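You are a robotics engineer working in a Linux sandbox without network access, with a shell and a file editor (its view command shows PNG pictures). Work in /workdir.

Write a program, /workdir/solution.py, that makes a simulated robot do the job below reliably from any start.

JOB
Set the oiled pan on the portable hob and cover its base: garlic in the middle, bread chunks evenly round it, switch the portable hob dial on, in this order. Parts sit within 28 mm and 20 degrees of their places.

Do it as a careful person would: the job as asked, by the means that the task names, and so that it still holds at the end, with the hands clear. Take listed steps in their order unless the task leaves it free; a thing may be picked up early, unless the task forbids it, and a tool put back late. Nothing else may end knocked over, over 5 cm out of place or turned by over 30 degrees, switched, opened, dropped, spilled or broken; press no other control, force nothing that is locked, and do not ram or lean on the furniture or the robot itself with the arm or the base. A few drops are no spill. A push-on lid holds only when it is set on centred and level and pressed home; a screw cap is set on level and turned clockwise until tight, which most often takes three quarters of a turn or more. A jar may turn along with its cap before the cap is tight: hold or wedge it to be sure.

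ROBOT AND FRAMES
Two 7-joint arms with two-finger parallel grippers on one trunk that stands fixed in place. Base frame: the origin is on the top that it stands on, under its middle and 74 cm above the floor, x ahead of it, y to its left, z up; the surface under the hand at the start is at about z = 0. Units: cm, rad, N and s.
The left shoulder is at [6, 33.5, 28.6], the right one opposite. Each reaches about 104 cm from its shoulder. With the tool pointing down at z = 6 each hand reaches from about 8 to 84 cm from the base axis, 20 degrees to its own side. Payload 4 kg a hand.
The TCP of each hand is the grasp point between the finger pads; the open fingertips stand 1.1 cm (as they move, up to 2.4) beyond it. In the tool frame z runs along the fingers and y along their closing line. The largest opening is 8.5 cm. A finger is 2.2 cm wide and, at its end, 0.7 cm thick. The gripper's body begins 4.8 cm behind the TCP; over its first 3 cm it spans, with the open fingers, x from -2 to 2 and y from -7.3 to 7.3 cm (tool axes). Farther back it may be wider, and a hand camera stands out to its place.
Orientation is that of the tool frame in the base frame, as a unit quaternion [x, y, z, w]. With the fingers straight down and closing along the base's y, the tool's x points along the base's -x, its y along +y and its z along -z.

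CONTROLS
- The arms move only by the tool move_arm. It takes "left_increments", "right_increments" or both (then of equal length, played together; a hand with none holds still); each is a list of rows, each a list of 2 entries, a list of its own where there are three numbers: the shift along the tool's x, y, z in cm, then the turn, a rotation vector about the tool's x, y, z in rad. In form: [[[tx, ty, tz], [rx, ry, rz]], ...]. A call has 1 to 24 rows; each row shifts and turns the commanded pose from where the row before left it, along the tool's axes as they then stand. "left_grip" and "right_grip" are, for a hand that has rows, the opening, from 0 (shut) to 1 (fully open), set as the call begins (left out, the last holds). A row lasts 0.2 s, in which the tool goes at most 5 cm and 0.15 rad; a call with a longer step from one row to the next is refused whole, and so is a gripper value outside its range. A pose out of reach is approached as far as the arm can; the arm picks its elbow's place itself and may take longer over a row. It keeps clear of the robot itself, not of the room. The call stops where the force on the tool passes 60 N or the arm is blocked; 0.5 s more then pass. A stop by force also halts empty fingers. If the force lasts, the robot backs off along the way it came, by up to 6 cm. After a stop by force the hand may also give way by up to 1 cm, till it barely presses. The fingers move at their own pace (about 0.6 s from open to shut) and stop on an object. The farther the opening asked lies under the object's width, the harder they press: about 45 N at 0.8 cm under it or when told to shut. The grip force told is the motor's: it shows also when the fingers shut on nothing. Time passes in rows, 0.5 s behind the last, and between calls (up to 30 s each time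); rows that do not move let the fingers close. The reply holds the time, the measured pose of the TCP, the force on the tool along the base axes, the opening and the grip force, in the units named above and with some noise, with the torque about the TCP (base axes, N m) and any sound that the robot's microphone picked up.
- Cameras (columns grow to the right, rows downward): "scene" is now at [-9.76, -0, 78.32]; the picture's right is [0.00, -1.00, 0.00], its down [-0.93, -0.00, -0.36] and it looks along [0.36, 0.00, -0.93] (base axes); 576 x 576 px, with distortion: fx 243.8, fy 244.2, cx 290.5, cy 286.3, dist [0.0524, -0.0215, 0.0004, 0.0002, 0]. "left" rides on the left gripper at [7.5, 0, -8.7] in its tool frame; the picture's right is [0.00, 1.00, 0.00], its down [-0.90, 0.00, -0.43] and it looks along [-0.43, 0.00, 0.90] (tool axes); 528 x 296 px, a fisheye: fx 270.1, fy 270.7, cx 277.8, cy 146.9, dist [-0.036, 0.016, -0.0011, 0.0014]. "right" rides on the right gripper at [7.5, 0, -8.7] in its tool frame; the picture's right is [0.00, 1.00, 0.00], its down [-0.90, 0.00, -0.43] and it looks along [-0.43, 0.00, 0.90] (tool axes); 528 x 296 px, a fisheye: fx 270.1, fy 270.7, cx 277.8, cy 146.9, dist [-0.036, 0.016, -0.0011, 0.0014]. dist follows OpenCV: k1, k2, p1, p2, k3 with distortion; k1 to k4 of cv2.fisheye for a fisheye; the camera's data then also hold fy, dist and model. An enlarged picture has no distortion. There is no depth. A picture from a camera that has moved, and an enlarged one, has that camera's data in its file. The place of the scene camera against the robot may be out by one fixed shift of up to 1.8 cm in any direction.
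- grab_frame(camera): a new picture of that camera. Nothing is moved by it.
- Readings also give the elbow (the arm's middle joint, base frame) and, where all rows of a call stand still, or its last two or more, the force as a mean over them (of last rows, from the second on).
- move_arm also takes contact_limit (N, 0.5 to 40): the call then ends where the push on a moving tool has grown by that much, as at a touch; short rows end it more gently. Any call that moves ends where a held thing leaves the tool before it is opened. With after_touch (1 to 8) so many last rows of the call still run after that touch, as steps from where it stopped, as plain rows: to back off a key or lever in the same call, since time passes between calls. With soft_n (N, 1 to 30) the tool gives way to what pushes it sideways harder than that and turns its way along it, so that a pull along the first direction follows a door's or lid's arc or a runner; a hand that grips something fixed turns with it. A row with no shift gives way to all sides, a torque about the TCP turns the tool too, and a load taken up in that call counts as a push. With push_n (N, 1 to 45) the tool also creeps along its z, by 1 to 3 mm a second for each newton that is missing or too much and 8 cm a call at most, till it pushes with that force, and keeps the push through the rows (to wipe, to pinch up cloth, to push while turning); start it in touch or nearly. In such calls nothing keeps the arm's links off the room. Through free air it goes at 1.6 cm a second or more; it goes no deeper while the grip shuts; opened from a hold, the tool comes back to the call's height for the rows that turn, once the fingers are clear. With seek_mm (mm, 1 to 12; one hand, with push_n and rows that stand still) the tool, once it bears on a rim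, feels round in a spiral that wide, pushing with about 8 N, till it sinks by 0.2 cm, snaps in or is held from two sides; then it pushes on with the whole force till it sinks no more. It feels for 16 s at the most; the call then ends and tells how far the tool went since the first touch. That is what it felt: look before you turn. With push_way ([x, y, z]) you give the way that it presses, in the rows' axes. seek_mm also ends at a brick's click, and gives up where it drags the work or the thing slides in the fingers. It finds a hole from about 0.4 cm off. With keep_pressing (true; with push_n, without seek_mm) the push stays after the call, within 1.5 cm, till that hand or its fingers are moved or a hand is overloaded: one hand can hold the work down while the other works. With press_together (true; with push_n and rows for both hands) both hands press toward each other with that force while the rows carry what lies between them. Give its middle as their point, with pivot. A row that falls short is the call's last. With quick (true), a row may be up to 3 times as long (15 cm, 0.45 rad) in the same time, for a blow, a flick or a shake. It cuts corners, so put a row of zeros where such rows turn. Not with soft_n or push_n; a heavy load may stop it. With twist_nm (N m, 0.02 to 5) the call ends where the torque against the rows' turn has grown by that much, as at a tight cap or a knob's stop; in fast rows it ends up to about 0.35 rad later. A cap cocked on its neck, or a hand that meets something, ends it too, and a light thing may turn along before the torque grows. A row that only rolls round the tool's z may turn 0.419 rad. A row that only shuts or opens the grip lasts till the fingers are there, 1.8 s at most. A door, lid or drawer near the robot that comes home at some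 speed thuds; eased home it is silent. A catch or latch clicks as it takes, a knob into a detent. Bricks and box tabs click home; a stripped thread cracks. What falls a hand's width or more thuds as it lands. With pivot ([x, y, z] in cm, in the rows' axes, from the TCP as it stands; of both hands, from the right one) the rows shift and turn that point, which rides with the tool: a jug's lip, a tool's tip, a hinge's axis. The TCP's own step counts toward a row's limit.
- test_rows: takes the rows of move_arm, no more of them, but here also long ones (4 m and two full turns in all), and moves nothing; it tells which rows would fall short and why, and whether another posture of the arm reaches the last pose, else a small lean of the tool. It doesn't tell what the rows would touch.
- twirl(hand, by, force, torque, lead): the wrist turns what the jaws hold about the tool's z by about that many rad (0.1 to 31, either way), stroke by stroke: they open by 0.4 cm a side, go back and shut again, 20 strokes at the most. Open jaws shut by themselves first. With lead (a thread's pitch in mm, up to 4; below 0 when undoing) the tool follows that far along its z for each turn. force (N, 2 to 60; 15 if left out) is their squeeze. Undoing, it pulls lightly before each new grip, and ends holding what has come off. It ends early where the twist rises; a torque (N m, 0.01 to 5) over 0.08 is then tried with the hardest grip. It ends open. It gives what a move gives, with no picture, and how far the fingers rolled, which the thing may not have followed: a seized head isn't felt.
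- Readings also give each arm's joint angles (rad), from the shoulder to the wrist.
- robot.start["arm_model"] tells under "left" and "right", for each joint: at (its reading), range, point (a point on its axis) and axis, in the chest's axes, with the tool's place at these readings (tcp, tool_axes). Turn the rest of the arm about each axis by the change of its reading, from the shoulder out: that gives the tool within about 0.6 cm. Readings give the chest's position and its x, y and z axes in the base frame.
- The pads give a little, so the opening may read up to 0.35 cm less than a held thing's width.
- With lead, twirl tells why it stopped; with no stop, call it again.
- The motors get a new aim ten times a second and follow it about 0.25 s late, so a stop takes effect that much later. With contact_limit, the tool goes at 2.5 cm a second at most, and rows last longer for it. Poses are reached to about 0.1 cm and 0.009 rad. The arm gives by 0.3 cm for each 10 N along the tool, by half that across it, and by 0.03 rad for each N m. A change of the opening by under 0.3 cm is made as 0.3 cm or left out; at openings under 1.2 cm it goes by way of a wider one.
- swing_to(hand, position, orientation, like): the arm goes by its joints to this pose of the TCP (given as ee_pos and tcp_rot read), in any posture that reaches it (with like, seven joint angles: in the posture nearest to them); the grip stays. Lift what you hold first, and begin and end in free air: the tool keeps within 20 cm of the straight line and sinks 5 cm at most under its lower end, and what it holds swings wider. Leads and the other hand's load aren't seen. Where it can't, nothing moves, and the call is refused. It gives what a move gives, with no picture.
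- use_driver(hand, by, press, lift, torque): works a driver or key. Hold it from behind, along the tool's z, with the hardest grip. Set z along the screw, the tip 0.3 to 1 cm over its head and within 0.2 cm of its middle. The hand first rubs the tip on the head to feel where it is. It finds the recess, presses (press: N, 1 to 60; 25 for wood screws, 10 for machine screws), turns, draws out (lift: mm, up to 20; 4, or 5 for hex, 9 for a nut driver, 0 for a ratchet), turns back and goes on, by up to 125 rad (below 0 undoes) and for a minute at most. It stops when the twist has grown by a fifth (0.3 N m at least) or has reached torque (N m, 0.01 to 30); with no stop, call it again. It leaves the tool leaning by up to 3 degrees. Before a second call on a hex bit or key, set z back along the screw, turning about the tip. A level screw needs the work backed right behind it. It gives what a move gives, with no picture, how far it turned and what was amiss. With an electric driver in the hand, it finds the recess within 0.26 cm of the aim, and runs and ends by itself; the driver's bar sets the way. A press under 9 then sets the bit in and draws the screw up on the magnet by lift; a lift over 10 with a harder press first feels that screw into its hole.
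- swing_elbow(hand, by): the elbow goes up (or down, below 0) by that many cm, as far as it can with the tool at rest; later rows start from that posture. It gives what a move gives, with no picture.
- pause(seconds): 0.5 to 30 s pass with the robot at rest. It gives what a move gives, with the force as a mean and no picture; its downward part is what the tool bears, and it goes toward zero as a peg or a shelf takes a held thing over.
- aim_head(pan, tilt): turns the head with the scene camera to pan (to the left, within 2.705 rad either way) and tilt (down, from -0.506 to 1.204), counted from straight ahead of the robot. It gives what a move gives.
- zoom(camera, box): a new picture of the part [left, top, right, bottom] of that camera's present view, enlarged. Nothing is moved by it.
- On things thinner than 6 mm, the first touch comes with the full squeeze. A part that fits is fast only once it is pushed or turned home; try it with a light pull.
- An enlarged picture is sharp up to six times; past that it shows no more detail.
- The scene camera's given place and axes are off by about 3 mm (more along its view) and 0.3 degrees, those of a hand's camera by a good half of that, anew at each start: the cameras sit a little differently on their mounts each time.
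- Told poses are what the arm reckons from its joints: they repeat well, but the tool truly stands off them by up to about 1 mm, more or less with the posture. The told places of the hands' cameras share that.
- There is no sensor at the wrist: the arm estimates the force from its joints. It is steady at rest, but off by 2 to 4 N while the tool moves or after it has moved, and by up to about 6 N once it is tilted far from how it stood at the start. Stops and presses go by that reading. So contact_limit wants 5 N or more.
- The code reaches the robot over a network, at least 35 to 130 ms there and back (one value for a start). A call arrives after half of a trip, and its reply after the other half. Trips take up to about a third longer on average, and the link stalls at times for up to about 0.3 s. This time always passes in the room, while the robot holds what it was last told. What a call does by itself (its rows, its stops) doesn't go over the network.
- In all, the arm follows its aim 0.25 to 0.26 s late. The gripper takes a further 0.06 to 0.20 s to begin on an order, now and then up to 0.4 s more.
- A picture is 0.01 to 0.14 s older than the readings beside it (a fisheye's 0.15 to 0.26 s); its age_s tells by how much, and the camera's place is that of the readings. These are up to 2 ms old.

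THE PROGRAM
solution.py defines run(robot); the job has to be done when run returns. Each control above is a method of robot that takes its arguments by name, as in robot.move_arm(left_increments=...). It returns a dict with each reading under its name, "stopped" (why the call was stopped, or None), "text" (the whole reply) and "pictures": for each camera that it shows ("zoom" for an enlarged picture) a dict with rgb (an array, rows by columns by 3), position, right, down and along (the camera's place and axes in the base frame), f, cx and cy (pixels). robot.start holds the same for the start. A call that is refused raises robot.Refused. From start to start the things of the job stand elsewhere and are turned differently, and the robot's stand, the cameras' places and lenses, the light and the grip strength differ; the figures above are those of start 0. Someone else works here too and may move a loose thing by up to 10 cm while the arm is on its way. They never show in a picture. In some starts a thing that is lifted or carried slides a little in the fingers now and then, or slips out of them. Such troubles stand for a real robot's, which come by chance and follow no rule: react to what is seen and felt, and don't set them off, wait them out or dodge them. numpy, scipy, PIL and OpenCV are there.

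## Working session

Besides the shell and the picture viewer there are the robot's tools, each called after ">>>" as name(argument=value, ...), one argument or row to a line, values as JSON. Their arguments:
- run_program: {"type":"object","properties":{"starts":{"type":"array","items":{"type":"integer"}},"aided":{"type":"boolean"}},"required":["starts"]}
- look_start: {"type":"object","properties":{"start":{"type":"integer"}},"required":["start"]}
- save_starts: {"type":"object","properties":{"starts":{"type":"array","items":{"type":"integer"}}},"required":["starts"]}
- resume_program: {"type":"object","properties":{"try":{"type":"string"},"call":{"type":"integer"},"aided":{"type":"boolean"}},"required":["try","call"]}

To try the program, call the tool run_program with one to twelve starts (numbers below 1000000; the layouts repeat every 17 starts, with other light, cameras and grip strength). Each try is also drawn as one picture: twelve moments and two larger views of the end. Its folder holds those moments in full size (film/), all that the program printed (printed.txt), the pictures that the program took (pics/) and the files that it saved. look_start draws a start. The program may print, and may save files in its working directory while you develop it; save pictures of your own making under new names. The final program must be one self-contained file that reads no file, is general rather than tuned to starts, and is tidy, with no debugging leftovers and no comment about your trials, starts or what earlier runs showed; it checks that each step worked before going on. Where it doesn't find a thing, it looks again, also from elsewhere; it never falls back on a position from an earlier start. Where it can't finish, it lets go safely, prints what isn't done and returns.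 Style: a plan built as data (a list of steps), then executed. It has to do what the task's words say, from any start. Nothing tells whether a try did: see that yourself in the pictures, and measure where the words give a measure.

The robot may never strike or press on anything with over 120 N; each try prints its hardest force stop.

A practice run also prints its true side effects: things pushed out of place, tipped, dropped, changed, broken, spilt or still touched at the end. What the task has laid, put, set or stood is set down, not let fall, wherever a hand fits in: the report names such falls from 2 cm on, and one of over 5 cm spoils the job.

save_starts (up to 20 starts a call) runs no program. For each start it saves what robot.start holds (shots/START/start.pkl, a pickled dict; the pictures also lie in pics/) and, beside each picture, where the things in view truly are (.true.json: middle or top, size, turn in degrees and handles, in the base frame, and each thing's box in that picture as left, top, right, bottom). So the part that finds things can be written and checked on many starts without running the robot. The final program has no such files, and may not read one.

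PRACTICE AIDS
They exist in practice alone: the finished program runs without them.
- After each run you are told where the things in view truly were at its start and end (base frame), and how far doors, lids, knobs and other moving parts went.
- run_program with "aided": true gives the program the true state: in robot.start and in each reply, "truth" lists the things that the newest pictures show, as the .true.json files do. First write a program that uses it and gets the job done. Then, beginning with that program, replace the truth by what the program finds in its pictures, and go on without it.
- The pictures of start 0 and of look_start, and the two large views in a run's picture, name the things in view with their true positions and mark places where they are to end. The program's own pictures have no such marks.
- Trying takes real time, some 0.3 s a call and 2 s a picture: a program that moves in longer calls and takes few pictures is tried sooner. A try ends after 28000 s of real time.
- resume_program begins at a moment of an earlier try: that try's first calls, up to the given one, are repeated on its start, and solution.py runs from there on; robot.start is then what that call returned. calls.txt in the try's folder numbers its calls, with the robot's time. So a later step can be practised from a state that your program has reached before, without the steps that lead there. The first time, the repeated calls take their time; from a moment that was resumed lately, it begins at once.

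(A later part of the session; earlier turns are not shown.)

```bash
cd /workdir && cat dev/p8_job.py
```

```text
# ------------------------------------------------------------------ the job

OVERVIEW, CLOSE_UP = 44, 25
PAN_LOOKOUTS = [(44, 38), (24, 38)], [(52, 22), (32, 22), (32, 48)]
HOB_LOOKOUTS = [(40, -8), (22, -8)], [(32, 12), (32, -28), (50, -8)]
FOOD_LOOKOUTS = ([(22, -12), (22, -38), (42, -38), (42, -12)],
                 [(32, -25), (50, -25), (32, -54), (14, -52), (14, -20), (14, 6), (50, 8)])
TOUCH = 6.0


def placed(frame, goal, far=1.3, turn=np.radians(12)):
    return np.less(apart(frame, goal), (far, turn)).all()


class Cook:
    """The steps of the job. Each looks first, does what is still to do, and raises Trouble if that fails."""

    def __init__(self, robot):
        self.left, self.right = Arm(robot, "left"), Arm(robot, "right")
        self.room = Room([self.left, self.right])
        self.kinds = {kind.name: kind for kind in (Clove(), Chunk())}
        self.white, self.load, self.surveyed = {}, None, False

    # ---- getting about

    def travel(self, arm, goal):
        if placed(arm.pose, goal, 0.15, 0.02):
            return
        balls, solids = hand_balls(arm.opening), self.room.solids(arm, self.load and self.load.part)
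        if clearance(solids, carry_balls(goal, balls)) <= 0:
            raise Trouble(f"the {arm.side} hand has no room where it should go")
        if self.load:
            balls = np.vstack([balls, [*inv(self.load.grip)[:3, 3], self.load.part.kind.radius]])
        arm.follow(arm.route(goal, solids, balls))
        arm.lift_elbow()

    def view(self, arm, point, distance, yaw=0.0):
        """Take the camera over a point, if there is room for the hand; tells whether there was."""
        goals = np.array([arm.aimed_at(point, distance, yaw, pitch) for pitch in (0.25, 0.1, -0.05, 0.45, -0.25)])
        usable = arm.reaches(goals[:, None]) & (clearance(self.room.solids(arm), carry_balls(goals, hand_balls(FULL_OPENING))) > 3.5)
        if usable.any():
            self.travel(arm, goals[usable.argmax()])
        return usable.any()

    def tour(self, arm, spots, level=0.0):
        """Take the arm's open hand over each spot in turn."""
        if arm.opening < FULL_OPENING - 0.3:
            arm.grip(FULL_OPENING)
        return (arm for x, y in spots if self.view(arm, np.array([x, y, level]), OVERVIEW))

    def park(self, arm):
        self.travel(arm, arm.aimed_at(np.array([26, np.sign(arm.foot[1]) * 38, 0]), OVERVIEW))

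    def get_ready(self):
        for arm, y in ((self.left, 38), (self.right, -38)):
            arm.slide(raised(arm.pose, max(38 - arm.pose[2, 3], 1)))
            arm.swing(arm.aimed_at(np.array([36, y, 0]), OVERVIEW + 3))

    # ---- the hob and its dial

    def find_hob(self):
        """Find the hob. Two views of its dial from opposite sides also tell how the camera sits on its mount."""
        arm, views = self.right, []
        for spots in HOB_LOOKOUTS:
            views += [arm.look_wide() for _ in self.tour(arm, spots)]
            self.room.hob = find_hob(views)
            if self.room.hob is not None:
                break
        else:
            raise Trouble("the hob is not to be seen")
        (first, one), (second, other) = [(self.look_at_dial(side), arm.pose) for side in (-1, 1)]
        shift = np.linalg.lstsq((other - one)[:2, :3], (first - second)[:2, 3], rcond=0.1)[0]
        if length(shift) < 0.8:
            arm.lens_shift += shift
            self.room.hob[:2, 3] += (first[:3, 3] + one[:3, :3] @ shift - self.room.dial)[:2]

    def look_at_dial(self, side):
        """The dial's frame, seen with the camera to the left (1) or the right (-1) of the arm."""
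        arm, point = self.right, self.room.dial
        seen = self.view(arm, point, CLOSE_UP, np.arctan2(*(point - arm.shoulder)[1::-1]) + side * np.pi / 2)
        dial = find_dial(arm.look_closely(point, 4.2), point) if seen else None
        if dial is None:
            raise Trouble("the dial's pointer is not to be seen")
        return dial

    def switch_on(self):
        arm, room, opening = self.right, self.room, 2 * DIAL_RADIUS + 1.4
        for side in (-1, -1, 1, 1):
            dial = self.look_at_dial(side)
            turn = wrapped(yaw_of(room.hob) + DIAL_ON - yaw_of(dial))
            if abs(turn) < 0.1:
                return
            tools = downward(dial[:3, 3] + (fingertip(2 * DIAL_RADIUS) - 1.4) * UP,
                             np.add.outer(turns(24), np.linspace(0, turn - 0.08, 10)))
            gaps = clearance(room.solids(arm), carry_balls(raised(tools, 2.5), hand_balls(opening + 4))).min(1)
            path = tools[np.argmax(np.where(arm.reaches(tools) & arm.reaches(raised(tools, APPROACH)), gaps, -9))]
            arm.grip(opening)
            self.travel(arm, raised(path[0], LIFT))
            arm.slide(path[0], contact_limit=2 * TOUCH)
            arm.grip(2 * DIAL_RADIUS - 0.5)
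            arm.follow(line(arm.pose, path[-1], turn_step=0.06), slack=np.inf, twist_nm=0.6)
            arm.grip(opening)
            arm.slide(raised(arm.pose, LIFT))
        raise Trouble("the dial does not stay at ON")

    # ---- the pan

    def measure_pan(self, arm, near):
        """Whether views from either side of a point show the pan there; notes its pose."""
        views = [arm.look_wide() for _ in self.tour(arm, [near[:2] + (side, 0) for side in (10, -10)], near[2])]
        pan = find_pan(views, self.white[arm], near, 4) if views else None
        if pan is not None:
            self.room.note_pan(pan)
        return pan is not None

    def find_pan(self):
        self.park(self.right)
        arm, views = self.left, []
        for spots in PAN_LOOKOUTS:
            views += [arm.look_wide() for _ in self.tour(arm, spots)]
            if not views:
                continue
            self.white.setdefault(arm, table_tone(views))
            oil, oily = find_oil(views, self.white[arm], np.array([35, 28, 0]), 34)
            near = oil[:3, 3] * [1, 1, 0]
            if HOB_TOP in self.room.levels_at(near, -4, pan=False):
                near = find_oil(views, self.white[arm], near + HOB_TOP * UP, 6)[0][:3, 3] - PAN_FLOOR * UP
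            if self.measure_pan(arm, near):
                return
        raise Trouble("the pan is not to be seen")

    def pan_is_set(self):
        hob = self.room.hob
        return self.measure_pan(self.right, hob[:3, 3]) and placed(self.room.pan, hob @ spin(2, HANDLE_HEADING), 1.8)

    def set_pan(self):
        goal = self.room.hob @ spin(2, HANDLE_HEADING)
        for _ in range(3):
            self.find_pan()
            if placed(self.room.pan, goal, 1.2, 0.1):
                break
            self.carry_pan(goal)
            if placed(self.room.pan, goal):
                break
        self.park(self.left)
        if not self.pan_is_set():
            raise Trouble("the pan is not square on the ring")

    def carry_pan(self, goal):
        arm, room = self.left, self.room
        grip, path = room.pan_move(arm, goal)
        arm.grip(3.0)
        self.travel(arm, backed(room.pan @ grip, APPROACH))
        for goal_tool in (backed(room.pan @ grip, 4), room.pan @ grip):
            arm.slide(goal_tool, contact_limit=2 * TOUCH)
            oil, oily = find_oil([arm.look()], self.white[arm], room.pan[:3, 3], 3)
            if oily < 0.25 or length((oil - room.pan)[:2, 3]) > 1.4:
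                raise Trouble("the pan has been moved")
        arm.grip(0)
        if arm.opening < 0.12:
            raise Trouble("the fingers missed the pan's rim")
        try:
            arm.follow([frame @ grip for frame in path], slack=1.2)
        finally:
            self.lower_pan(grip)

    def lower_pan(self, grip):
        """Set the pan down on what is under it, and take the fingers off its rim."""
        arm = self.left
        pan = arm.pose @ inv(grip)
        drop = pan[2, 3] - max(self.room.levels_at(pan[:3, 3], OIL_RADIUS, pan=False))
        if arm.opening > 0.12:
            arm.slide(raised(arm.pose, -drop - 0.1), 0.4, slack=np.inf, contact_limit=8)
        self.room.pan = raised(pan, -drop)
        arm.grip(3.0)
        arm.slide(backed(arm.pose, APPROACH))

    # ---- finding the garlic and the bread

    def survey(self):
        """Find the board, the leaflet and all parts, from further places if some are missing."""
        arm, room, views, tiles = self.right, self.room, [], []
        over_pan = [room.pan[:2, 3] + (side, 0) for side in (-5, 5)] if room.pan is not None else []
        for spots in (over_pan + FOOD_LOOKOUTS[0], FOOD_LOOKOUTS[1]):
            for _ in self.tour(arm, spots):
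                views.append(arm.look_wide())
                tiles.append(arm.look_sharp())
            self.white.setdefault(arm, table_tone(views))
            room.board = find_board(views, self.white[arm])
            if room.leaflet is None:
                room.leaflet = find_leaflet([view for view in views if view.eye[0] > 35])
            wanted = {kind: sum(place[0] == name for place in PLACES) for name, kind in self.kinds.items()}
            room.parts = most_convincing([pair for kind, count in wanted.items() for pair in self.parts_in(tiles, kind, count)], wanted)
            if len(room.parts) == len(PLACES):
                break
        self.surveyed = True

    def sights(self, kind, pictures, near, most=4):
        showing = [picture for picture in pictures if picture.shows(near, picture.focal[0] * 1.5 / length(near - picture.eye))]
        return [Sight(kind, picture, self.white[self.right], near, self.room.covers(near))
                for picture in sorted(showing, key=lambda picture: length(picture.eye - near))[:most]]

    def parts_in(self, tiles, kind, count):
        """What may be parts of a kind in some pictures, where they were last seen or anywhere else, with their merits."""
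        room, found = self.room, []
        for frame in [part.frame for part in room.parts if part.kind is kind]:
            if sights := self.sights(kind, tiles, frame[:3, 3], 3):
                again = refit_part(sights, frame, [0.2, 0.2, 0, 0, 0, 0.12])
                if quality(sights, again) > kind.convincing:
                    found.append((frame if placed(again, frame, 0.4, 0.17) else again, quality(sights, again) + 0.1))
        for tile in tiles if len(found) < count else ():
            pixel = (tile.eye[2] - 2) / tile.focal[0]
            for at in kind.likely_pixels(tile.rgb, self.white[self.right], pixel):
                for near in room.places_under(tile, at, kind.stand):
                    if any(length(near - frame[:3, 3]) < 1.5 for frame, _ in found) or not tile.shows(near, 1.5 / pixel):
                        continue
                    sights = self.sights(kind, tiles, near, 3)
                    frame = sights and fit_part(kind, sights, near, room.levels_at(near))
                    if sights and room.could_hold(frame[:3, 3]):
                        found.append((frame, quality(sights, frame) + 0.03 * len(sights)))
        return [(Part(kind, frame), merit / kind.convincing - 0.25 * sum(length(frame[:3, 3] - spot) < 2 for spot in room.vacant_spots))
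                for frame, merit in found]

    def examine(self, part):
        """Fit a part's pose to close views of it; one that leans gets more views."""
        arm, room, kind = self.right, self.room, part.kind
        near, pictures = part.frame[:3, 3], []
        for count in (2, 4):
            while len(pictures) < count:
                self.travel(arm, room.next_view(arm, part, CLOSE_UP, pictures))
                pictures.append(arm.look_closely(near, 5.2))
            sights = self.sights(kind, pictures, near)
            frame = fit_part(kind, sights, near, room.levels_at(near))
            if quality(sights, frame) > kind.convincing and tilt_of(frame) < 0.1:
                break
        if quality(sights, frame) < 0.85 * kind.convincing or overlaps(Part(kind, frame), [other for other in room.parts if other is not part]):
            room.vacant_spots.append(near)
            raise Trouble(f"a {kind.name} is not where it was seen")
        part.frame = frame

    def glance(self, part):
        """Whether one look from where the hand is shows a part about where it is thought to be; corrects its pose."""
        near = part.frame[:3, 3]
        sights = self.sights(part.kind, [self.right.look_closely(near, 4.6)], near)
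        if not sights:
            return False
        frame = refit_part(sights, part.frame, [0.2, 0.2, 0, 0, 0, 0.12])
        if quality(sights, frame) < part.kind.convincing or not placed(frame, part.frame, 0.7, 0.25):
            return False
        part.frame = frame
        return True

    # ---- moving them

    def reach_for(self, move):
        """Bring the open fingers before a part; tells whether it still lies as it did when the move was planned."""
        arm, part, planned = self.right, move.part, move.part.frame
        arm.grip(move.width + 2 * move.gap)
        self.travel(arm, backed(planned @ move.grip, APPROACH))
        if self.glance(part):
            part.frame = between(planned, part.frame, 0.4)
        else:
            self.examine(part)
            self.travel(arm, backed(planned @ move.grip, APPROACH))
        return placed(part.frame, planned, 0.7, 0.25)

    def pick(self, move):
        arm, part = self.right, move.part
        tool = part.frame @ move.grip
        self.room.failed_grips.append(tool)
        arm.slide(backed(tool, 3.5))
        arm.slide(tool, slack=0.35, contact_limit=TOUCH)
        if not arm.close_gently(move.width, part.kind.squeeze):
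            raise Trouble(f"the fingers found no {part.kind.name}")
        self.load = move
        if move.lifted:
            arm.slide(raised(arm.pose, LIFT), 1.0)

    def holds(self):
        """Whether the part is still between the fingers. So light a grip may not show in the force; then the camera tells."""
        arm, kind = self.right, self.load.part.kind
        if arm.squeeze() > FAINT_SQUEEZE:
            return True
        frame = arm.pose @ inv(self.load.grip)
        fingers = np.split(carry(arm.pose, hand_balls(arm.opening)[:2 * len(FINGER), :3]), 2)
        return quality([Sight(kind, arm.look_closely(frame[:3, 3], 4.2), self.white[arm], frame[:3, 3], fingers)], frame) > 0.1

    def put(self, goal):
        """Take the part in the hand to a pose, and let go of it there."""
        arm, move = self.right, self.load
        tool = raised(goal @ move.grip, 0.1)
        if move.lifted:
            self.travel(arm, raised(tool, LIFT))
            if not self.holds():
                raise Trouble(f"the {move.part.kind.name} has slipped")
            arm.slide(raised(tool, 3.0))
        arm.slide(tool, 0.4, slack=1.5, contact_limit=TOUCH)
        self.release()

    def release(self):
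        arm, move = self.right, self.load
        frame = arm.pose @ inv(move.grip)
        for gap in (RELEASE_GAP, 0.3, 0.5):
            arm.grip(max(move.width + 2 * gap, arm.opening + 0.35))
            if arm.squeeze() < FAINT_SQUEEZE:
                break
        move.part.frame, self.load = raised(frame, -0.1), None
        arm.follow(line(arm.pose, backed(arm.pose, 3), 1.2) + line(backed(arm.pose, 3), backed(arm.pose, APPROACH)))

    def goal_of(self, place):
        name, frame = place
        return raised(self.room.pan @ spin(2, -HANDLE_HEADING) @ frame, PAN_FLOOR + self.kinds[name].stand)

    def part_at(self, place):
        return next((part for part in self.room.parts
                     if part.kind.name == place[0] and placed(part.frame, self.goal_of(place))), None)

    def take_stock(self):
        if not self.pan_is_set():
            self.set_pan()
        self.survey()

    def lay(self, place):
        """Bring a part to a place in the pan: at once if one grip suits both ends, else by way of a free spot."""
        if not self.surveyed:
            self.take_stock()
        arm, room, goal, aside = self.right, self.room, self.goal_of(place), None
        for _ in range(8):
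            if self.part_at(place):
                return
            settled = [self.part_at(other) for other in PLACES]
            spare = [part for part in room.parts if part not in settled]
            in_the_way = [part for part in spare if length((part.frame - goal)[:2, 3]) < 4]
            choice = in_the_way or [part for part in spare if part.kind.name == place[0]]
            if not choice:
                raise Trouble(f"no {place[0]} is to be seen")
            part = room.choose(arm, choice, goal, sum(map(bool, settled)) > len(PLACES) / 2)
            if part is not aside:
                self.examine(part)
            if self.part_at(place):
                return
            direct = part.kind.name == place[0] and room.move_to(arm, part, goal, 8.0 if part is aside else 5.0)
            move = direct or room.move_nearer(arm, part, goal)
            if not move:
                raise Trouble(f"the fingers cannot get at a {part.kind.name}")
            if self.reach_for(move):
                self.pick(move)
                self.put(move.goal)
                room.failed_grips.pop()
                if not direct or not self.glance(part):
                    self.examine(part)
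                    aside = part
        raise Trouble(f"the {place[0]} does not stay in its place")

    def check_base(self):
        """Look at the pan and all that is in it afresh, and put right what has shifted."""
        self.take_stock()
        for place in PLACES:
            self.lay(place)

    # ---- after trouble, and at the end

    def put_back(self):
        """Set what the right hand holds down where it came from or, failing that, on what is under it."""
        try:
            self.put(self.load.part.frame)
        except Trouble:
            if self.load and self.holds():
                self.right.slide(raised(self.right.pose, -self.right.pose[2, 3]), 0.5, slack=np.inf, contact_limit=TOUCH)
                self.release()

    def let_go(self):
        """Put back what the right hand holds, and draw both hands up."""
        self.surveyed = False
        if self.load and self.holds():
            self.put_back()
        self.load = None
        for arm in (self.left, self.right):
            if arm.pose[2, 3] < 18:
                arm.grip(arm.opening + 0.5)
                arm.slide(backed(arm.pose, 5), slack=np.inf)
                arm.slide(raised(arm.pose, max(24 - arm.pose[2, 3], 1)), slack=np.inf)

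    def withdraw(self):
        for arm in (self.right, self.left):
            self.park(arm)


PLACES = [("garlic clove", spin(2, GARLIC_HEADING))] + [
    ("bread chunk", spin(2, np.radians(turn)) @ pose((radius, 0, 0))) for radius, turn in BREAD_PLACES]

PLAN = [
    ("raise the hands", Cook.get_ready),
    ("find the hob", Cook.find_hob),
    ("find the garlic and the bread", Cook.survey),
    ("set the pan on the hob", Cook.set_pan),
    *[(f"lay a {place[0]} in place {number}", Cook.lay, place) for number, place in enumerate(PLACES)],
    ("check the pan's base", Cook.check_base),
    ("switch the hob on", Cook.switch_on),
    ("draw the hands back", Cook.withdraw),
]
LET_GO = "let go", Cook.let_go
RETRIES = 8


def run(robot):
    cook = Cook(robot)

    def succeeds(title, action, *details):
        try:
            action(cook, *details)
        except (Trouble, robot.Refused) as trouble:
            print(f"{title}: {trouble}")
            return False
        return True

    for number, step in enumerate(PLAN):
        if not succeeds(*step) and not any(succeeds(*LET_GO) and succeeds(*step) for _ in range(RETRIES)):
            if succeeds(*LET_GO):
                succeeds(*PLAN[-1])
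            print("Not done:", "; ".join(title for title, *_ in PLAN[number:]))
            return
    print("Done: the pan is on the hob with its base covered, and the hob is on.")
```

```bash
cd /workdir && cat dev/p6_parts.py dev/sim.py dev/t9.py dev/log.py dev/ed.py dev/lib2.py
```

```text
# ------------------------------------------------------------------ the two kinds of part

FINEST_PIXEL = 0.05
PART_GIVE = 0.25


@dataclass
class Grips:
    """Tool poses in a part's frame, each with the part's width between the pads and with its drawback."""
    poses: np.ndarray
    widths: np.ndarray
    costs: np.ndarray


class Kind:
    """A kind of part: its hull, the turns at which it commonly rests, and the grips that hold it."""
    rests = [np.eye(4)]

    def __init__(self, corners):
        hull, random = ConvexHull(corners), np.random.default_rng(0)
        self.corners, self.planes = corners, hull.equations
        self.stand, self.radius = -corners[:, 2].min(), length(corners).max()
        shares = random.dirichlet([0.5] * 3, 700 // len(hull.simplices))
        self.skin = np.vstack([corners, *(shares @ corners[hull.simplices])])
        shallow = [(grip, width, cost + 1.5) for grip, width, cost in self.grips_on(np.maximum(corners, [-9, -9, -0.5]))
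                   if grip[2, 2] < -0.7 and self.stand > 1]
        self.firm = Grips(*map(np.array, zip(*self.grips_on(corners), *shallow)))

    def grips_on(self, corners):
        """Grips whose pads meet opposite corners of a hull, across it rather than from tip to tip."""
        for yaw, roll in product(turns(24), np.radians(np.arange(-75, 91, 15))):
            axes = spin(2, yaw) @ spin(0, roll)
            local = corners @ axes[:3, :3]
            weights = np.exp(np.outer([-1, 1], local[:, 1]) / 0.12)
            touches = weights @ local / weights.sum(1, keepdims=True)
            touches[:, 1] = local[:, 1].min(), local[:, 1].max()
            width, middle = np.ptp(local[:, 1]), touches.mean(0)
            skew = length(np.diff(touches[:, ::2], axis=0)[0]) / width
            if skew > self.most_skew or width > self.widest:
                continue
            for pitch, depth, aside in product(turns(24), (0.35, 0.6, 0.9, 1.3), (-0.45, 0, 0.45)):
                grip = axes @ pose(middle) @ spin(1, pitch) @ pose((aside, 0, depth - fingertip(width - 0.3)))
                yield grip, width, 4 * skew + 0.4 * length(middle) + 1.2 * max(0.9 - depth, 0) + 0.6 * abs(aside)

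    def pinches(self, frame, count=24000):
        """Grips from above on a part as it lies, found by trial: where it is hemmed in, a corner may have to do."""
        random = np.random.default_rng(0)
        leans = Rotation.from_rotvec(random.normal(0, 0.35, (count, 3)) * [1, 1, 0]).as_matrix()
        tips = (inv(frame) @ pose(np.tile(frame[:3, 3], (count, 1)), leans) @ downward((0, 0, 0), random.uniform(-np.pi, np.pi, count))
                @ pose(random.uniform((-1, 0, -0.5), (1, 0, 1.3), (count, 3))))
        middles, widths, costs = np.hstack([self.between_pads(batch) for batch in np.array_split(tips, count // 1000)])
        held = costs < 3.5
        grips = tips[held] @ pose(np.stack([0 * widths[held], middles[held], -fingertip(widths[held] - 0.3)], -1))
        return Grips(grips, widths[held], costs[held])

    def between_pads(self, tips):
        """For fingertips at many poses: the middle and width of what the pads would hold, and how slippery that is."""
        local = carry(inv(tips), self.skin)
        outside = np.maximum(abs(local[..., 0]) - PAD_HALF_WIDTH, local[..., 2])
        outer, under, inner = (np.array([np.where(outside < margin, side * local[..., 1], -9) for side in (-1, 1)])
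                               for margin in (0.25, 0, -0.35))
        weights = np.exp(under / 0.12)
        touches = np.einsum("snp,npk->snk", weights / weights.sum(-1, keepdims=True), local[..., ::2])
        (left, right), taper = outer.max(-1), (outer.max(-1) - inner.max(-1)).max(0) / 0.6
        skew = length(touches[0] - touches[1]) / np.maximum(left + right, 1)
        off_centre = length(touches.mean(0) - inv(tips)[:, [0, 2], 3])
        return np.array([(right - left) / 2, left + right, 4 * skew + 4 * taper + 0.5 * off_centre])

    def solid(self, frame):
        planes = self.planes @ inv(frame)

        def distance(points):
            result = length(points - frame[:3, 3]) - self.radius
            close = result < 1.5
            result[close] = np.maximum(result[close], (points[close] @ planes[:, :3].T + planes[:, 3]).max(-1))
            return result + PART_GIVE
        return distance


class Chunk(Kind):
    """Bread is known by its crumb and crust, pixel by pixel."""
    name, steepest, convincing, clearly_better = "bread chunk", np.pi / 2, 0.65, 1.06
    most_skew, widest, squeeze = 0.42, 4.3, 0.7

    def __init__(self):
        super().__init__(CHUNK_HULL)

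    def evidence(self, rgb, white, visible):
        """Glare and deep shade within the bread look like specks of background; they count for nothing."""
        other, crumb, crust, cut = np.moveaxis(bread_shares(rgb, white), -1, 0)
        other = cv2.morphologyEx(other, cv2.MORPH_OPEN, cv2.getStructuringElement(cv2.MORPH_ELLIPSE, (21, 21)))
        gains = other + crumb + crust + cut, crumb + cut / 2 - other, crust - crumb - cut / 2, (cut - crumb) / 2
        return [row_sums(gain * visible) for gain in gains]

    def agreement(self, evidence, project, pixel):
        """How much of the picture each pose explains, and how much it could explain at best."""
        rim = outline(project(self.corners))
        most, total = (enclosed(sums, rim)[0] for sums in evidence[:2])
        for sums, face in zip(evidence[2:], (CHUNK_CRUST, CHUNK_CUT)):
            gain, area = enclosed(sums, project(face))
            total += gain * (area > 0)
        return total * pixel ** 2 / 14, most * pixel ** 2 / 14

    def likely_pixels(self, rgb, white, pixel):
        return peaks(blurred(1 - bread_shares(rgb, white)[..., 0], 1.0 / pixel), 1.4 / pixel, 0.35, 14)


class Clove(Kind):
    """Garlic is as pale as the table, so it is known by its outline and by the brown stain on its root."""
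    rests = [np.eye(4), spin(1, 0.2) @ spin(0, 2.67)]
    name, steepest, convincing, clearly_better = "garlic clove", 0.6, 0.55, 1.22
    most_skew, widest, squeeze = 0.7, 2.6, 2.5

    def __init__(self):
        super().__init__(np.array([[x, y + wide * np.cos(turn), max(z + high * np.sin(turn), CLOVE_FLAT)]
                                   for x, y, z, wide, high in CLOVE_SECTIONS for turn in turns(12)]))

    def evidence(self, rgb, white, visible):
        return (row_sums(visible), row_sums(unlike_garlic(rgb, white) * visible), edge_field(rgb) * visible[..., None],
                blurred(tones(rgb, white)[..., 0], 2))

    def agreement(self, evidence, project, pixel):
        """How much of the picture each pose explains, and how much it could explain at best."""
        rim = outline(project(self.corners))
        (seen, area), (unlike, _) = (enclosed(sums, rim) for sums in evidence[:2])
        root, middle = cv2.remap(evidence[3], project(CLOVE_ROOT_AND_MIDDLE).astype(np.float32), None, cv2.INTER_LINEAR).T
        stain = np.interp(root - middle, [0.03, 0.12, 0.3, 0.4], [0, 0.15, 0.15, 0])
        return edge_support(evidence[2], rim) + stain - unlike / area, seen / area

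    def likely_pixels(self, rgb, white, pixel):
        field, half = edge_field(rgb), int(2 / pixel)
        best = np.zeros(rgb.shape[:2], np.float32)
        for yaw in turns(36):
            rim = outline(carry(spin(2, yaw), self.corners)[None, :, :2] * [1, -1] / pixel)[0]
            edges = np.roll(rim, -1, 0) - rim
            doubled = 2 * np.arctan2(edges[:, 1], edges[:, 0])
            kernel = np.zeros((2 * half + 1, 2 * half + 1, 2), np.float32)
            np.add.at(kernel, tuple(np.rint(rim + edges / 2 + half).astype(int).T[::-1]),
                      heading(doubled)[:, :2] * length(edges)[:, None] / length(edges).sum())
            best = np.maximum(best, sum(cv2.filter2D(field[..., i], -1, kernel[..., i]) for i in range(2)))
        return peaks(best - blurred(unlike_garlic(rgb, white), 0.5 / pixel), 1.5 / pixel, 0.25, 3)


class Sight:
    """What one picture tells about the pose of a part near a point. Pixels on the covers tell nothing."""

    def __init__(self, kind, picture, white, near, covers=()):
        self.kind, self.picture = kind, picture.around(near, kind.radius + 2.5, FINEST_PIXEL)
        self.pixel = length(near - picture.eye) / self.picture.focal[0]
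        visible = np.ones(self.picture.rgb.shape[:2], np.uint8)
        for cover in covers:
            shown = cover[(cover - picture.eye) @ picture.axes[2] > 3]
            if len(shown) > 2:
                cv2.fillConvexPoly(visible, cv2.convexHull(self.picture.pixels(shown).astype(np.int32)), 0)
        self.evidence = kind.evidence(self.picture.rgb, white, visible.astype(np.float32))

    def agreement(self, frames):
        return self.kind.agreement(self.evidence, lambda points: self.picture.pixels(carry(frames, points)), self.pixel)


def explained(sights, frames):
    return np.mean([sight.agreement(frames)[0] for sight in sights], axis=0)


def quality(sights, frame):
    """The share of what is in view of a part that looks as it should at this pose."""
    total, most = np.sum([sight.agreement(frame[None]) for sight in sights], axis=0)[:, 0]
    return total / max(most, 0.4 * len(sights))


def fit_part(kind, sights, near, levels):
    """The pose of a part near a point: at rest on one of the levels, unless another pose is clearly better."""
    def best_of(seeds, keep, spread):
        seeds = seeds[np.argsort(-explained(sights, seeds))[:keep]]
        tried, scores = polished(lambda frames: explained(sights, frames), seeds, spread)
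        return tried[scores.argmax()], scores.max()

    random, count = np.random.default_rng(0), 3000
    places = near + random.normal(0, 0.35, (count, 3))
    angles = random.uniform(-1, 1, (count, 3)) * (np.pi, kind.steepest, np.pi)
    level = raised(upright(places * [1, 1, 0], angles[:, 0]), kind.stand + random.choice(levels, count))
    resting, resting_score = max((best_of(level @ rest, 6, [0.2, 0.2, 0.05, 0, 0, 0.15]) for rest in kind.rests), key=lambda fit: fit[1])
    free, free_score = best_of(np.array([resting, *pose(places, Rotation.from_euler("ZYX", angles).as_matrix())]), 17, [0.22] * 6)
    return free if free_score > resting_score * kind.clearly_better and tilt_of(free) > 0.12 else resting


def refit_part(sights, frame, spread):
    """A known pose, corrected by no more than the pictures call for."""
    def score(frames):
        shift, turn = length(frames[:, :3, 3] - frame[:3, 3]), 3 - np.einsum("nij,ij->n", frames[:, :3, :3], frame[:3, :3])
        return explained(sights, frames) - 0.03 * shift - 0.08 * np.sqrt(np.abs(turn))

    tried, scores = polished(score, np.array([frame] * 6), spread)
    return tried[scores.argmax()]
"""Offline planning test: ideal robot, perception from truth.  python dev/sim.py [-v] [-jSEED] starts"""
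exec(open('/workdir/dev/lib2.py').read())
import time,traceback
RUN={int(d.split('start')[1]):d for d in glob.glob('/workdir/runs/01[12]_start*')}
truth=lambda s:pickle.load(open(RUN[s]+'/truth.pkl','rb'))
TL={(it['s'],it['i']):it['O'] for it in pickle.load(open('/workdir/dev/state3.pkl','rb'))[2] if it['O'][2,2]<.99}
W={}; OUT=[]
_kinds={Clove:Clove(),Chunk:Chunk()}; _Cl,_Ch=Clove,Chunk
Clove=lambda:_kinds[_Cl]; Chunk=lambda:_kinds[_Ch]
class Fake:
    class Refused(Exception): pass
    def __init__(s,n):
        s.start=pickle.load(open(f'/workdir/shots/{n}/start.pkl','rb')); s.state=dict(s.start); s.arms={a:Arm(s,a) for a in('left','right')}; s.t=0; s.n=0
        s.pose={a:s.arms[a].pose for a in s.arms}; s.ready=set()
    def out(s):
        for a,T in s.pose.items():
            A=s.arms[a]; s.state[a+'_ee_pos']=T[:3,3].tolist(); s.state[a+'_tcp_rot']=Rotation.from_matrix(T[:3,:3]).as_quat().tolist(); q=A.angles(T)
            s.state[a+'_elbow']=(pose(A.shoulder)@spin(2,q[0])@spin(1,q[1])@pose(A.upper*UP))[:3,3].tolist(); s.state[a+'_joint angles']=[0]*7
        s.state['stopped']=None; s.n+=1; return dict(s.state)
    def move_arm(s,**k):
        for a in s.arms:
            for sh,tu in k.get(a+'_increments',[]):
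                if length(np.array(sh))>5 or length(np.array(tu))>.15: raise s.Refused(f'row too long {sh} {tu}')
                s.pose[a]=s.pose[a]@pose(sh,Rotation.from_rotvec(tu).as_matrix()); s.t+=.2
                q=s.arms[a].angles(s.pose[a]); L=s.arms[a].limits
                if a in s.ready and (abs(q)>L).any(): OUT.append(f'LIMIT {a} {q.round(2)}')
            if a+'_grip' in k:
                w=k[a+'_grip']*8.5; s.state[a+'_width']=max(w,.35); s.state[a+'_grasp_force']=4 if w<W.get('w',0) else 0
        s.t+=.5; return s.out()
    def swing_to(s,hand,position,orientation,like): s.pose[hand]=pose(position,Rotation.from_quat(orientation).as_matrix()); s.ready.add(hand); return s.out()
    def grab_frame(s,camera):
        C=s.pose[camera]@s.arms[camera].mount; s.t+=.1; W['pics']=W.get('pics',0)+1
        return {'pictures':dict.fromkeys((camera,'zoom'),dict(s.start['pictures'][camera],position=C[:3,3],right=C[:3,0],down=C[:3,1],along=C[:3,2]))}
    def zoom(s,camera,box): return s.grab_frame(camera)
def noisy(F,p=.08,a=.03): return pose([*W['rng'].normal(0,p,2),0])@F@spin(2,W['rng'].normal(0,a))
table_tone=lambda v:np.zeros(3)+v[0].eye*0
find_hob=lambda v:W['hob']; find_board=lambda v,w:W['board']; find_leaflet=lambda v:W['leaflet']
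find_dial=lambda p,n:upright(n,W['dial'])
find_oil=lambda v,w,n,r:(raised(W['pan'],PAN_FLOOR),1)
find_pan=lambda v,w,n,r:noisy(W['pan'],.1,.02) if length(W['pan'][:2,3]-n[:2])<5 else None
def near(p): return min(W['parts'],key=lambda q:length((q.frame-p.frame)[:3,3]))
Cook.parts_in=lambda c,t,k,n:[(Part(k,noisy(p.frame)),1.3) for p in W['parts'] if p.kind is k]
def _ex(c,part):
    pics=[]
    for _ in range(4 if tilt_of(part.frame)>.1 else 2):
        c.travel(c.right,c.room.next_view(c.right,part,CLOSE_UP,pics)); pics.append(c.right.look())
    part.frame=noisy(near(part).frame)
Cook.examine=_ex
def _gl(c,p): p.frame=noisy(near(p).frame); return True
Cook.glance=_gl
Cook.holds=lambda c:True
_pick,_put,_low,_sw=Cook.pick,Cook.put,Cook.lower_pan,Cook.switch_on
def pick(c,m):
    W['w']=m.width; W['held']=near(m.part); sl=lambda T:f'{np.degrees(np.pi-tilt_of(T@m.grip)):.0f}'
    d=c.room.in_pan(m.goal[:3,3]); OUT.append((f'{m.cost:.1f}' if m.cost<3 else f'{m.cost:.1f}/w{m.width:.1f}/s{sl(m.part.frame)},{sl(m.goal)}') if d and m.lifted else f'{"ASIDE" if m.lifted else "DRAG"+str((m.goal-m.part.frame)[:2,3].round())}({m.part.frame[:2,3].round().astype(int)} t{np.degrees(tilt_of(m.part.frame)):.0f}>{np.degrees(tilt_of(m.goal)):.0f} c{m.cost:.1f} w{m.width:.1f} s{sl(m.part.frame)},{sl(m.goal)})')
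    _pick(c,m)
def put(c,goal):
    p=W['held']; _put(c,goal); W['w']=0
    p.frame=noisy(goal if tilt_of(goal)>.75 else upright(goal[:3,3]*[1,1,0]+(c.room.levels_at(goal[:3,3])[0]+p.kind.stand)*UP,yaw_of(goal)),.12,.05)
def low(c,g): OUT.append(f'pan side {np.degrees(np.arctan2(g[1,3],g[0,3])):.0f}'); _low(c,g); W['pan']=noisy(c.room.pan,.2,.02)
Cook.pick,Cook.put,Cook.lower_pan=pick,put,low
_fo=Arm.follow
def fo(a,p,**k):
    _fo(a,p,**k)
    if 'twist_nm' in k: W['dial']=DIAL_ON
Arm.follow=fo
_ro=Arm.route
def ro(a,*x,**k):
    try: return _ro(a,*x,**k)
    except Trouble:
        W['fail']=(a,a.pose,x); OUT.append('ROUTE '+'>'.join(f.name for f in traceback.extract_stack()[-5:-2])); raise
Arm.route=ro
def print(*a): OUT.append('!'+str(a[0])[:70]) if a[0]!='oil' else 0
def world(s,seed=0):
    T={t['name']:t for t in truth(s)}; W.clear(); W['rng']=np.random.default_rng(seed*100+s); W['dial']=DIAL_OFF
    W['hob']=pose(np.array(T['portable hob dial']['centre'])*[1,1,0]+[15.2,6.7,5.2])
    P=T['oiled pan']; hd=np.radians(P['yaw']-90); W['pan']=upright((P['centre']-6.4*heading(hd))*[1,1,0],hd)
    B=T['bread board']; W['board']=upright(np.add(B['centre'],[0,0,.8]),np.radians(B['yaw'])); F=T['leaflet']; fy=np.radians(F['yaw']+90)
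    W['leaflet']=upright((F['centre']-9.65*heading(fy))*[1,1,0],fy)@spin(1,LEAFLET_LEAN); K={k.name:k for k in _kinds.values()}
    W['parts']=[Part(K[t['name']],TL.get((s,i),upright(t['centre'],np.radians(t['yaw']))@spin(0,np.radians(t['tilt'])))) for i,t in enumerate(truth(s)) if t['name'] in K]
def go(s,seed=0):
    world(s,seed); OUT.clear(); r=Fake(s); t=time.time()
    try: run(r)
    except Exception: OUT.append(traceback.format_exc()[-600:])
    o=[x for i,x in enumerate(OUT) if x not in OUT[max(i-2,0):i] or x[0].isdigit()]
    sys.stdout.write(f'{s}: cpu {time.time()-t:.0f} t {r.t:.0f} | '+' | '.join(o).replace('!Done: the pan is on the hob with its base covered, and the hob is on.','OK')+'\n'); sys.stdout.flush()
if __name__=='__main__':
    seed=next((int(a[2:]) for a in sys.argv if a[:2]=='-j'),0)
    for s in [int(a) for a in sys.argv[1:] if a[0]!='-']: go(s,seed)
__name__='x'
exec(open('/workdir/dev/sim.py').read()); from builtins import print as pr
def setup(s):
    world(s); c=Cook(Fake(s)); c.get_ready(); r=c.room; r.hob,r.board,r.leaflet=W['hob'],W['board'],W['leaflet']; r.parts=[Part(p.kind,p.frame) for p in W['parts']]; c.park(c.right); return c,r


# ---- development logging
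import pickle as _pk, time as _tm, traceback as _tb
_run=run; _N=[0]; _S={}
import builtins as _bi
def _say(*a): _bi.print(f"[{_S.get('t',0):.0f}]",*a,file=open('log.txt','a'))
def print(*a):
    _say('!!',*a)
    if a[0]!='oil': _bi.print(str(a[0])[:90])
def _f(F): return f"{F[:3,3].round(2).tolist()} y{np.degrees(yaw_of(F)):.0f} t{np.degrees(tilt_of(F)):.0f}"
def _true(name,P):
    T=[t for t in _S.get('truth',[]) if t['name']==name]
    if not T: return ''
    t=min(T,key=lambda t:length(P-t['centre'])); return f" TRUE {t['centre']} y{t.get('yaw')} t{t.get('tilt')}"
class _Spy:
    def __init__(s,r): s.r=r; s.start=r.start; s.Refused=r.Refused
    def __getattr__(s,n):
        def call(**k):
            o=getattr(s.r,n)(**k); _S['t']=o.get('time',_S.get('t',0)); _S['n']=_S.get('n',0)+1
            if o.get('truth'): _S['truth']=o['truth']
            if o.get('stopped'): _say('STOP',o['stopped'][11:].split(';')[0][:70]); _S['stops']=_S.get('stops',0)+1
            if n in('zoom','grab_frame'):
                _N[0]+=1; p=dict(list(o['pictures'].values())[0]); c=_S.get('cook'); a=getattr(c,k['camera'])
                p['rgb']=cv2.imencode('.png',p['rgb'])[1] if _S.get('keep',1) else None
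                p.update(truth=o.get('truth'),who=[f.name for f in _tb.extract_stack()][-6:-1],tool=a.pose,opening=a.opening,shift=a.lens_shift.copy(),white=c.white.get(a),t=_S['t'],
                         held=c.load and (c.load.part.kind.name,c.load.grip),hob=c.room.hob,pan=c.room.pan)
                _pk.dump(p,open(f'p{_N[0]:03d}.pkl','wb'))
            if n in('swing_to',) and 0: _say(n,np.round(o[k['hand']+'_joint angles'],2).tolist())
            return o
        return call
def _wrap(cls,name,after):
    f=getattr(cls,name)
    def g(self,*a,**k):
        t=_tm.process_time(); r=f(self,*a,**k); m=after(self,r,*a); d=_tm.process_time()-t
        if m: _say(name,m,f'({d:.0f}s)' if d>4 else '')
        return r
    setattr(cls,name,g)
_q0=quality
def quality(s,f): _S['q']=q=_q0(s,f); return q
_i0=Cook.__init__
def _init(s,r): _i0(s,r); _S['cook']=s
Cook.__init__=_init
_wrap(Cook,'examine',lambda c,r,p:f"{_f(p.frame)} q{_S['q']:.2f} p{_N[0]}"+_true(p.kind.name,p.frame[:3,3]))
_wrap(Cook,'glance',lambda c,r,p:f"{r} {_f(p.frame)} q{_S['q']:.2f} p{_N[0]}"+_true(p.kind.name,p.frame[:3,3]))
_wrap(Cook,'pick',lambda c,r,m:f"cost {m.cost:.1f} w{m.width:.2f} gap {m.gap} slant {np.degrees(np.pi-tilt_of(c.right.pose)):.0f} {' '.join(_S['g'][-2:])}{'' if m.lifted else ' DRAG'} goal {_f(m.goal)} call {_S['n']}")
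def _held(c,r):
    F=c.right.pose@inv(c.load.grip)
    return f"{r} F{c.right.reading('grasp_force')} {_f(F)}"+_true(c.load.part.kind.name,F[:3,3])
_wrap(Cook,'holds',_held)
_e0=Cook.examine
def _ex(c,p):
    try: _e0(c,p)
    except Trouble: _say('examine FAILED',_f(p.frame),f"q{_S['q']:.2f} p{_N[0]}"+_true(p.kind.name,p.frame[:3,3])); raise
Cook.examine=_ex
_wrap(Cook,'measure_pan',lambda c,r,*a:r and _f(c.room.pan)+_true('oiled pan',c.room.pan[:3,3]) or 'NONE')
_wrap(Cook,'look_at_dial',lambda c,r,*a:_f(r)+f" shift {c.right.lens_shift.round(2)}"+_true('portable hob dial',r[:3,3]))
_wrap(Cook,'lower_pan',lambda c,r,*a:_f(c.room.pan))
_s0=Cook.survey
def _sv(c):
    t=_tm.process_time(); _s0(c); r=c.room
    _say('survey',f'({_tm.process_time()-t:.0f}s) shift',c.right.lens_shift.round(2),'hob',_f(r.hob),'board',r.board is not None and _f(r.board),'leaflet',r.leaflet is not None and _f(r.leaflet),f"call {_S['n']}")
    print('   ',' | '.join(p.kind.name[0]+str(p.frame[:3,3].round(1).tolist())+f"y{np.degrees(yaw_of(p.frame)):.0f}"+(f" t{np.degrees(tilt_of(p.frame)):.0f}" if tilt_of(p.frame)>.05 else '') for p in r.parts))
Cook.survey=_sv
PLAN=[(s[0],getattr(Cook,s[1].__name__) if s[1].__name__ in('survey',) else s[1],*s[2:]) for s in PLAN]
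_wrap(Arm,'grip',lambda a,r,o:_S.setdefault('g',[]).append(f'{o:.2f}>{a.opening}/{a.reading("grasp_force")}') or 0)
def run(robot):
    t=_tm.time()
    try: _run(_Spy(robot))
    finally: _say('END real',round(_tm.time()-t),'cpu',round(_tm.process_time()),'pics',_N[0],'calls',_S['n'])
def sub(f,old,new):
    f='/workdir/dev/'+f+'.py'; s=open(f).read(); assert s.count(old)==1,(f,old,s.count(old)); open(f,'w').write(s.replace(old,new))
def cut(f,a,b,new):
    f='/workdir/dev/'+f+'.py'; s=open(f).read(); i=s.index(a); j=s.index(b,i) if b else len(s); open(f,'w').write(s[:i]+new+s[j:])
import pickle,glob,sys,os
src=''.join(open(f'/workdir/dev/{n}.py').read() for n in 'head p0_sizes p3_shapes p1_geom p2_arm p4_fit p5_scene p6_parts p7_room p8_job'.split())
exec(src)
sys.path.insert(0,'/workdir/dev')
from mont import mont
def show(ims,cols,size,out='/workdir/dev/v.png'):
    mont([np.ascontiguousarray(i[...,::-1]) if i.ndim==3 else np.dstack([i]*3) for i in ims],cols,size,out)
def lp(f):
    d=pickle.load(open(f,'rb'))
    if d['rgb'].ndim<3: d['rgb']=cv2.imdecode(d['rgb'],1)
    p=Picture(d); p.d=d
    if 'shift' in d: p.eye=p.eye+d['tool'][:3,:3]@d['shift']
    return p
def P(run,n): return lp(glob.glob(f'/workdir/runs/{run}*')[0]+f'/p{n:03d}.pkl')
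def fr(F): return f"{F[:3,3].round(2).tolist()} y{np.degrees(yaw_of(F)):.0f} t{np.degrees(tilt_of(F)):.0f}"
```

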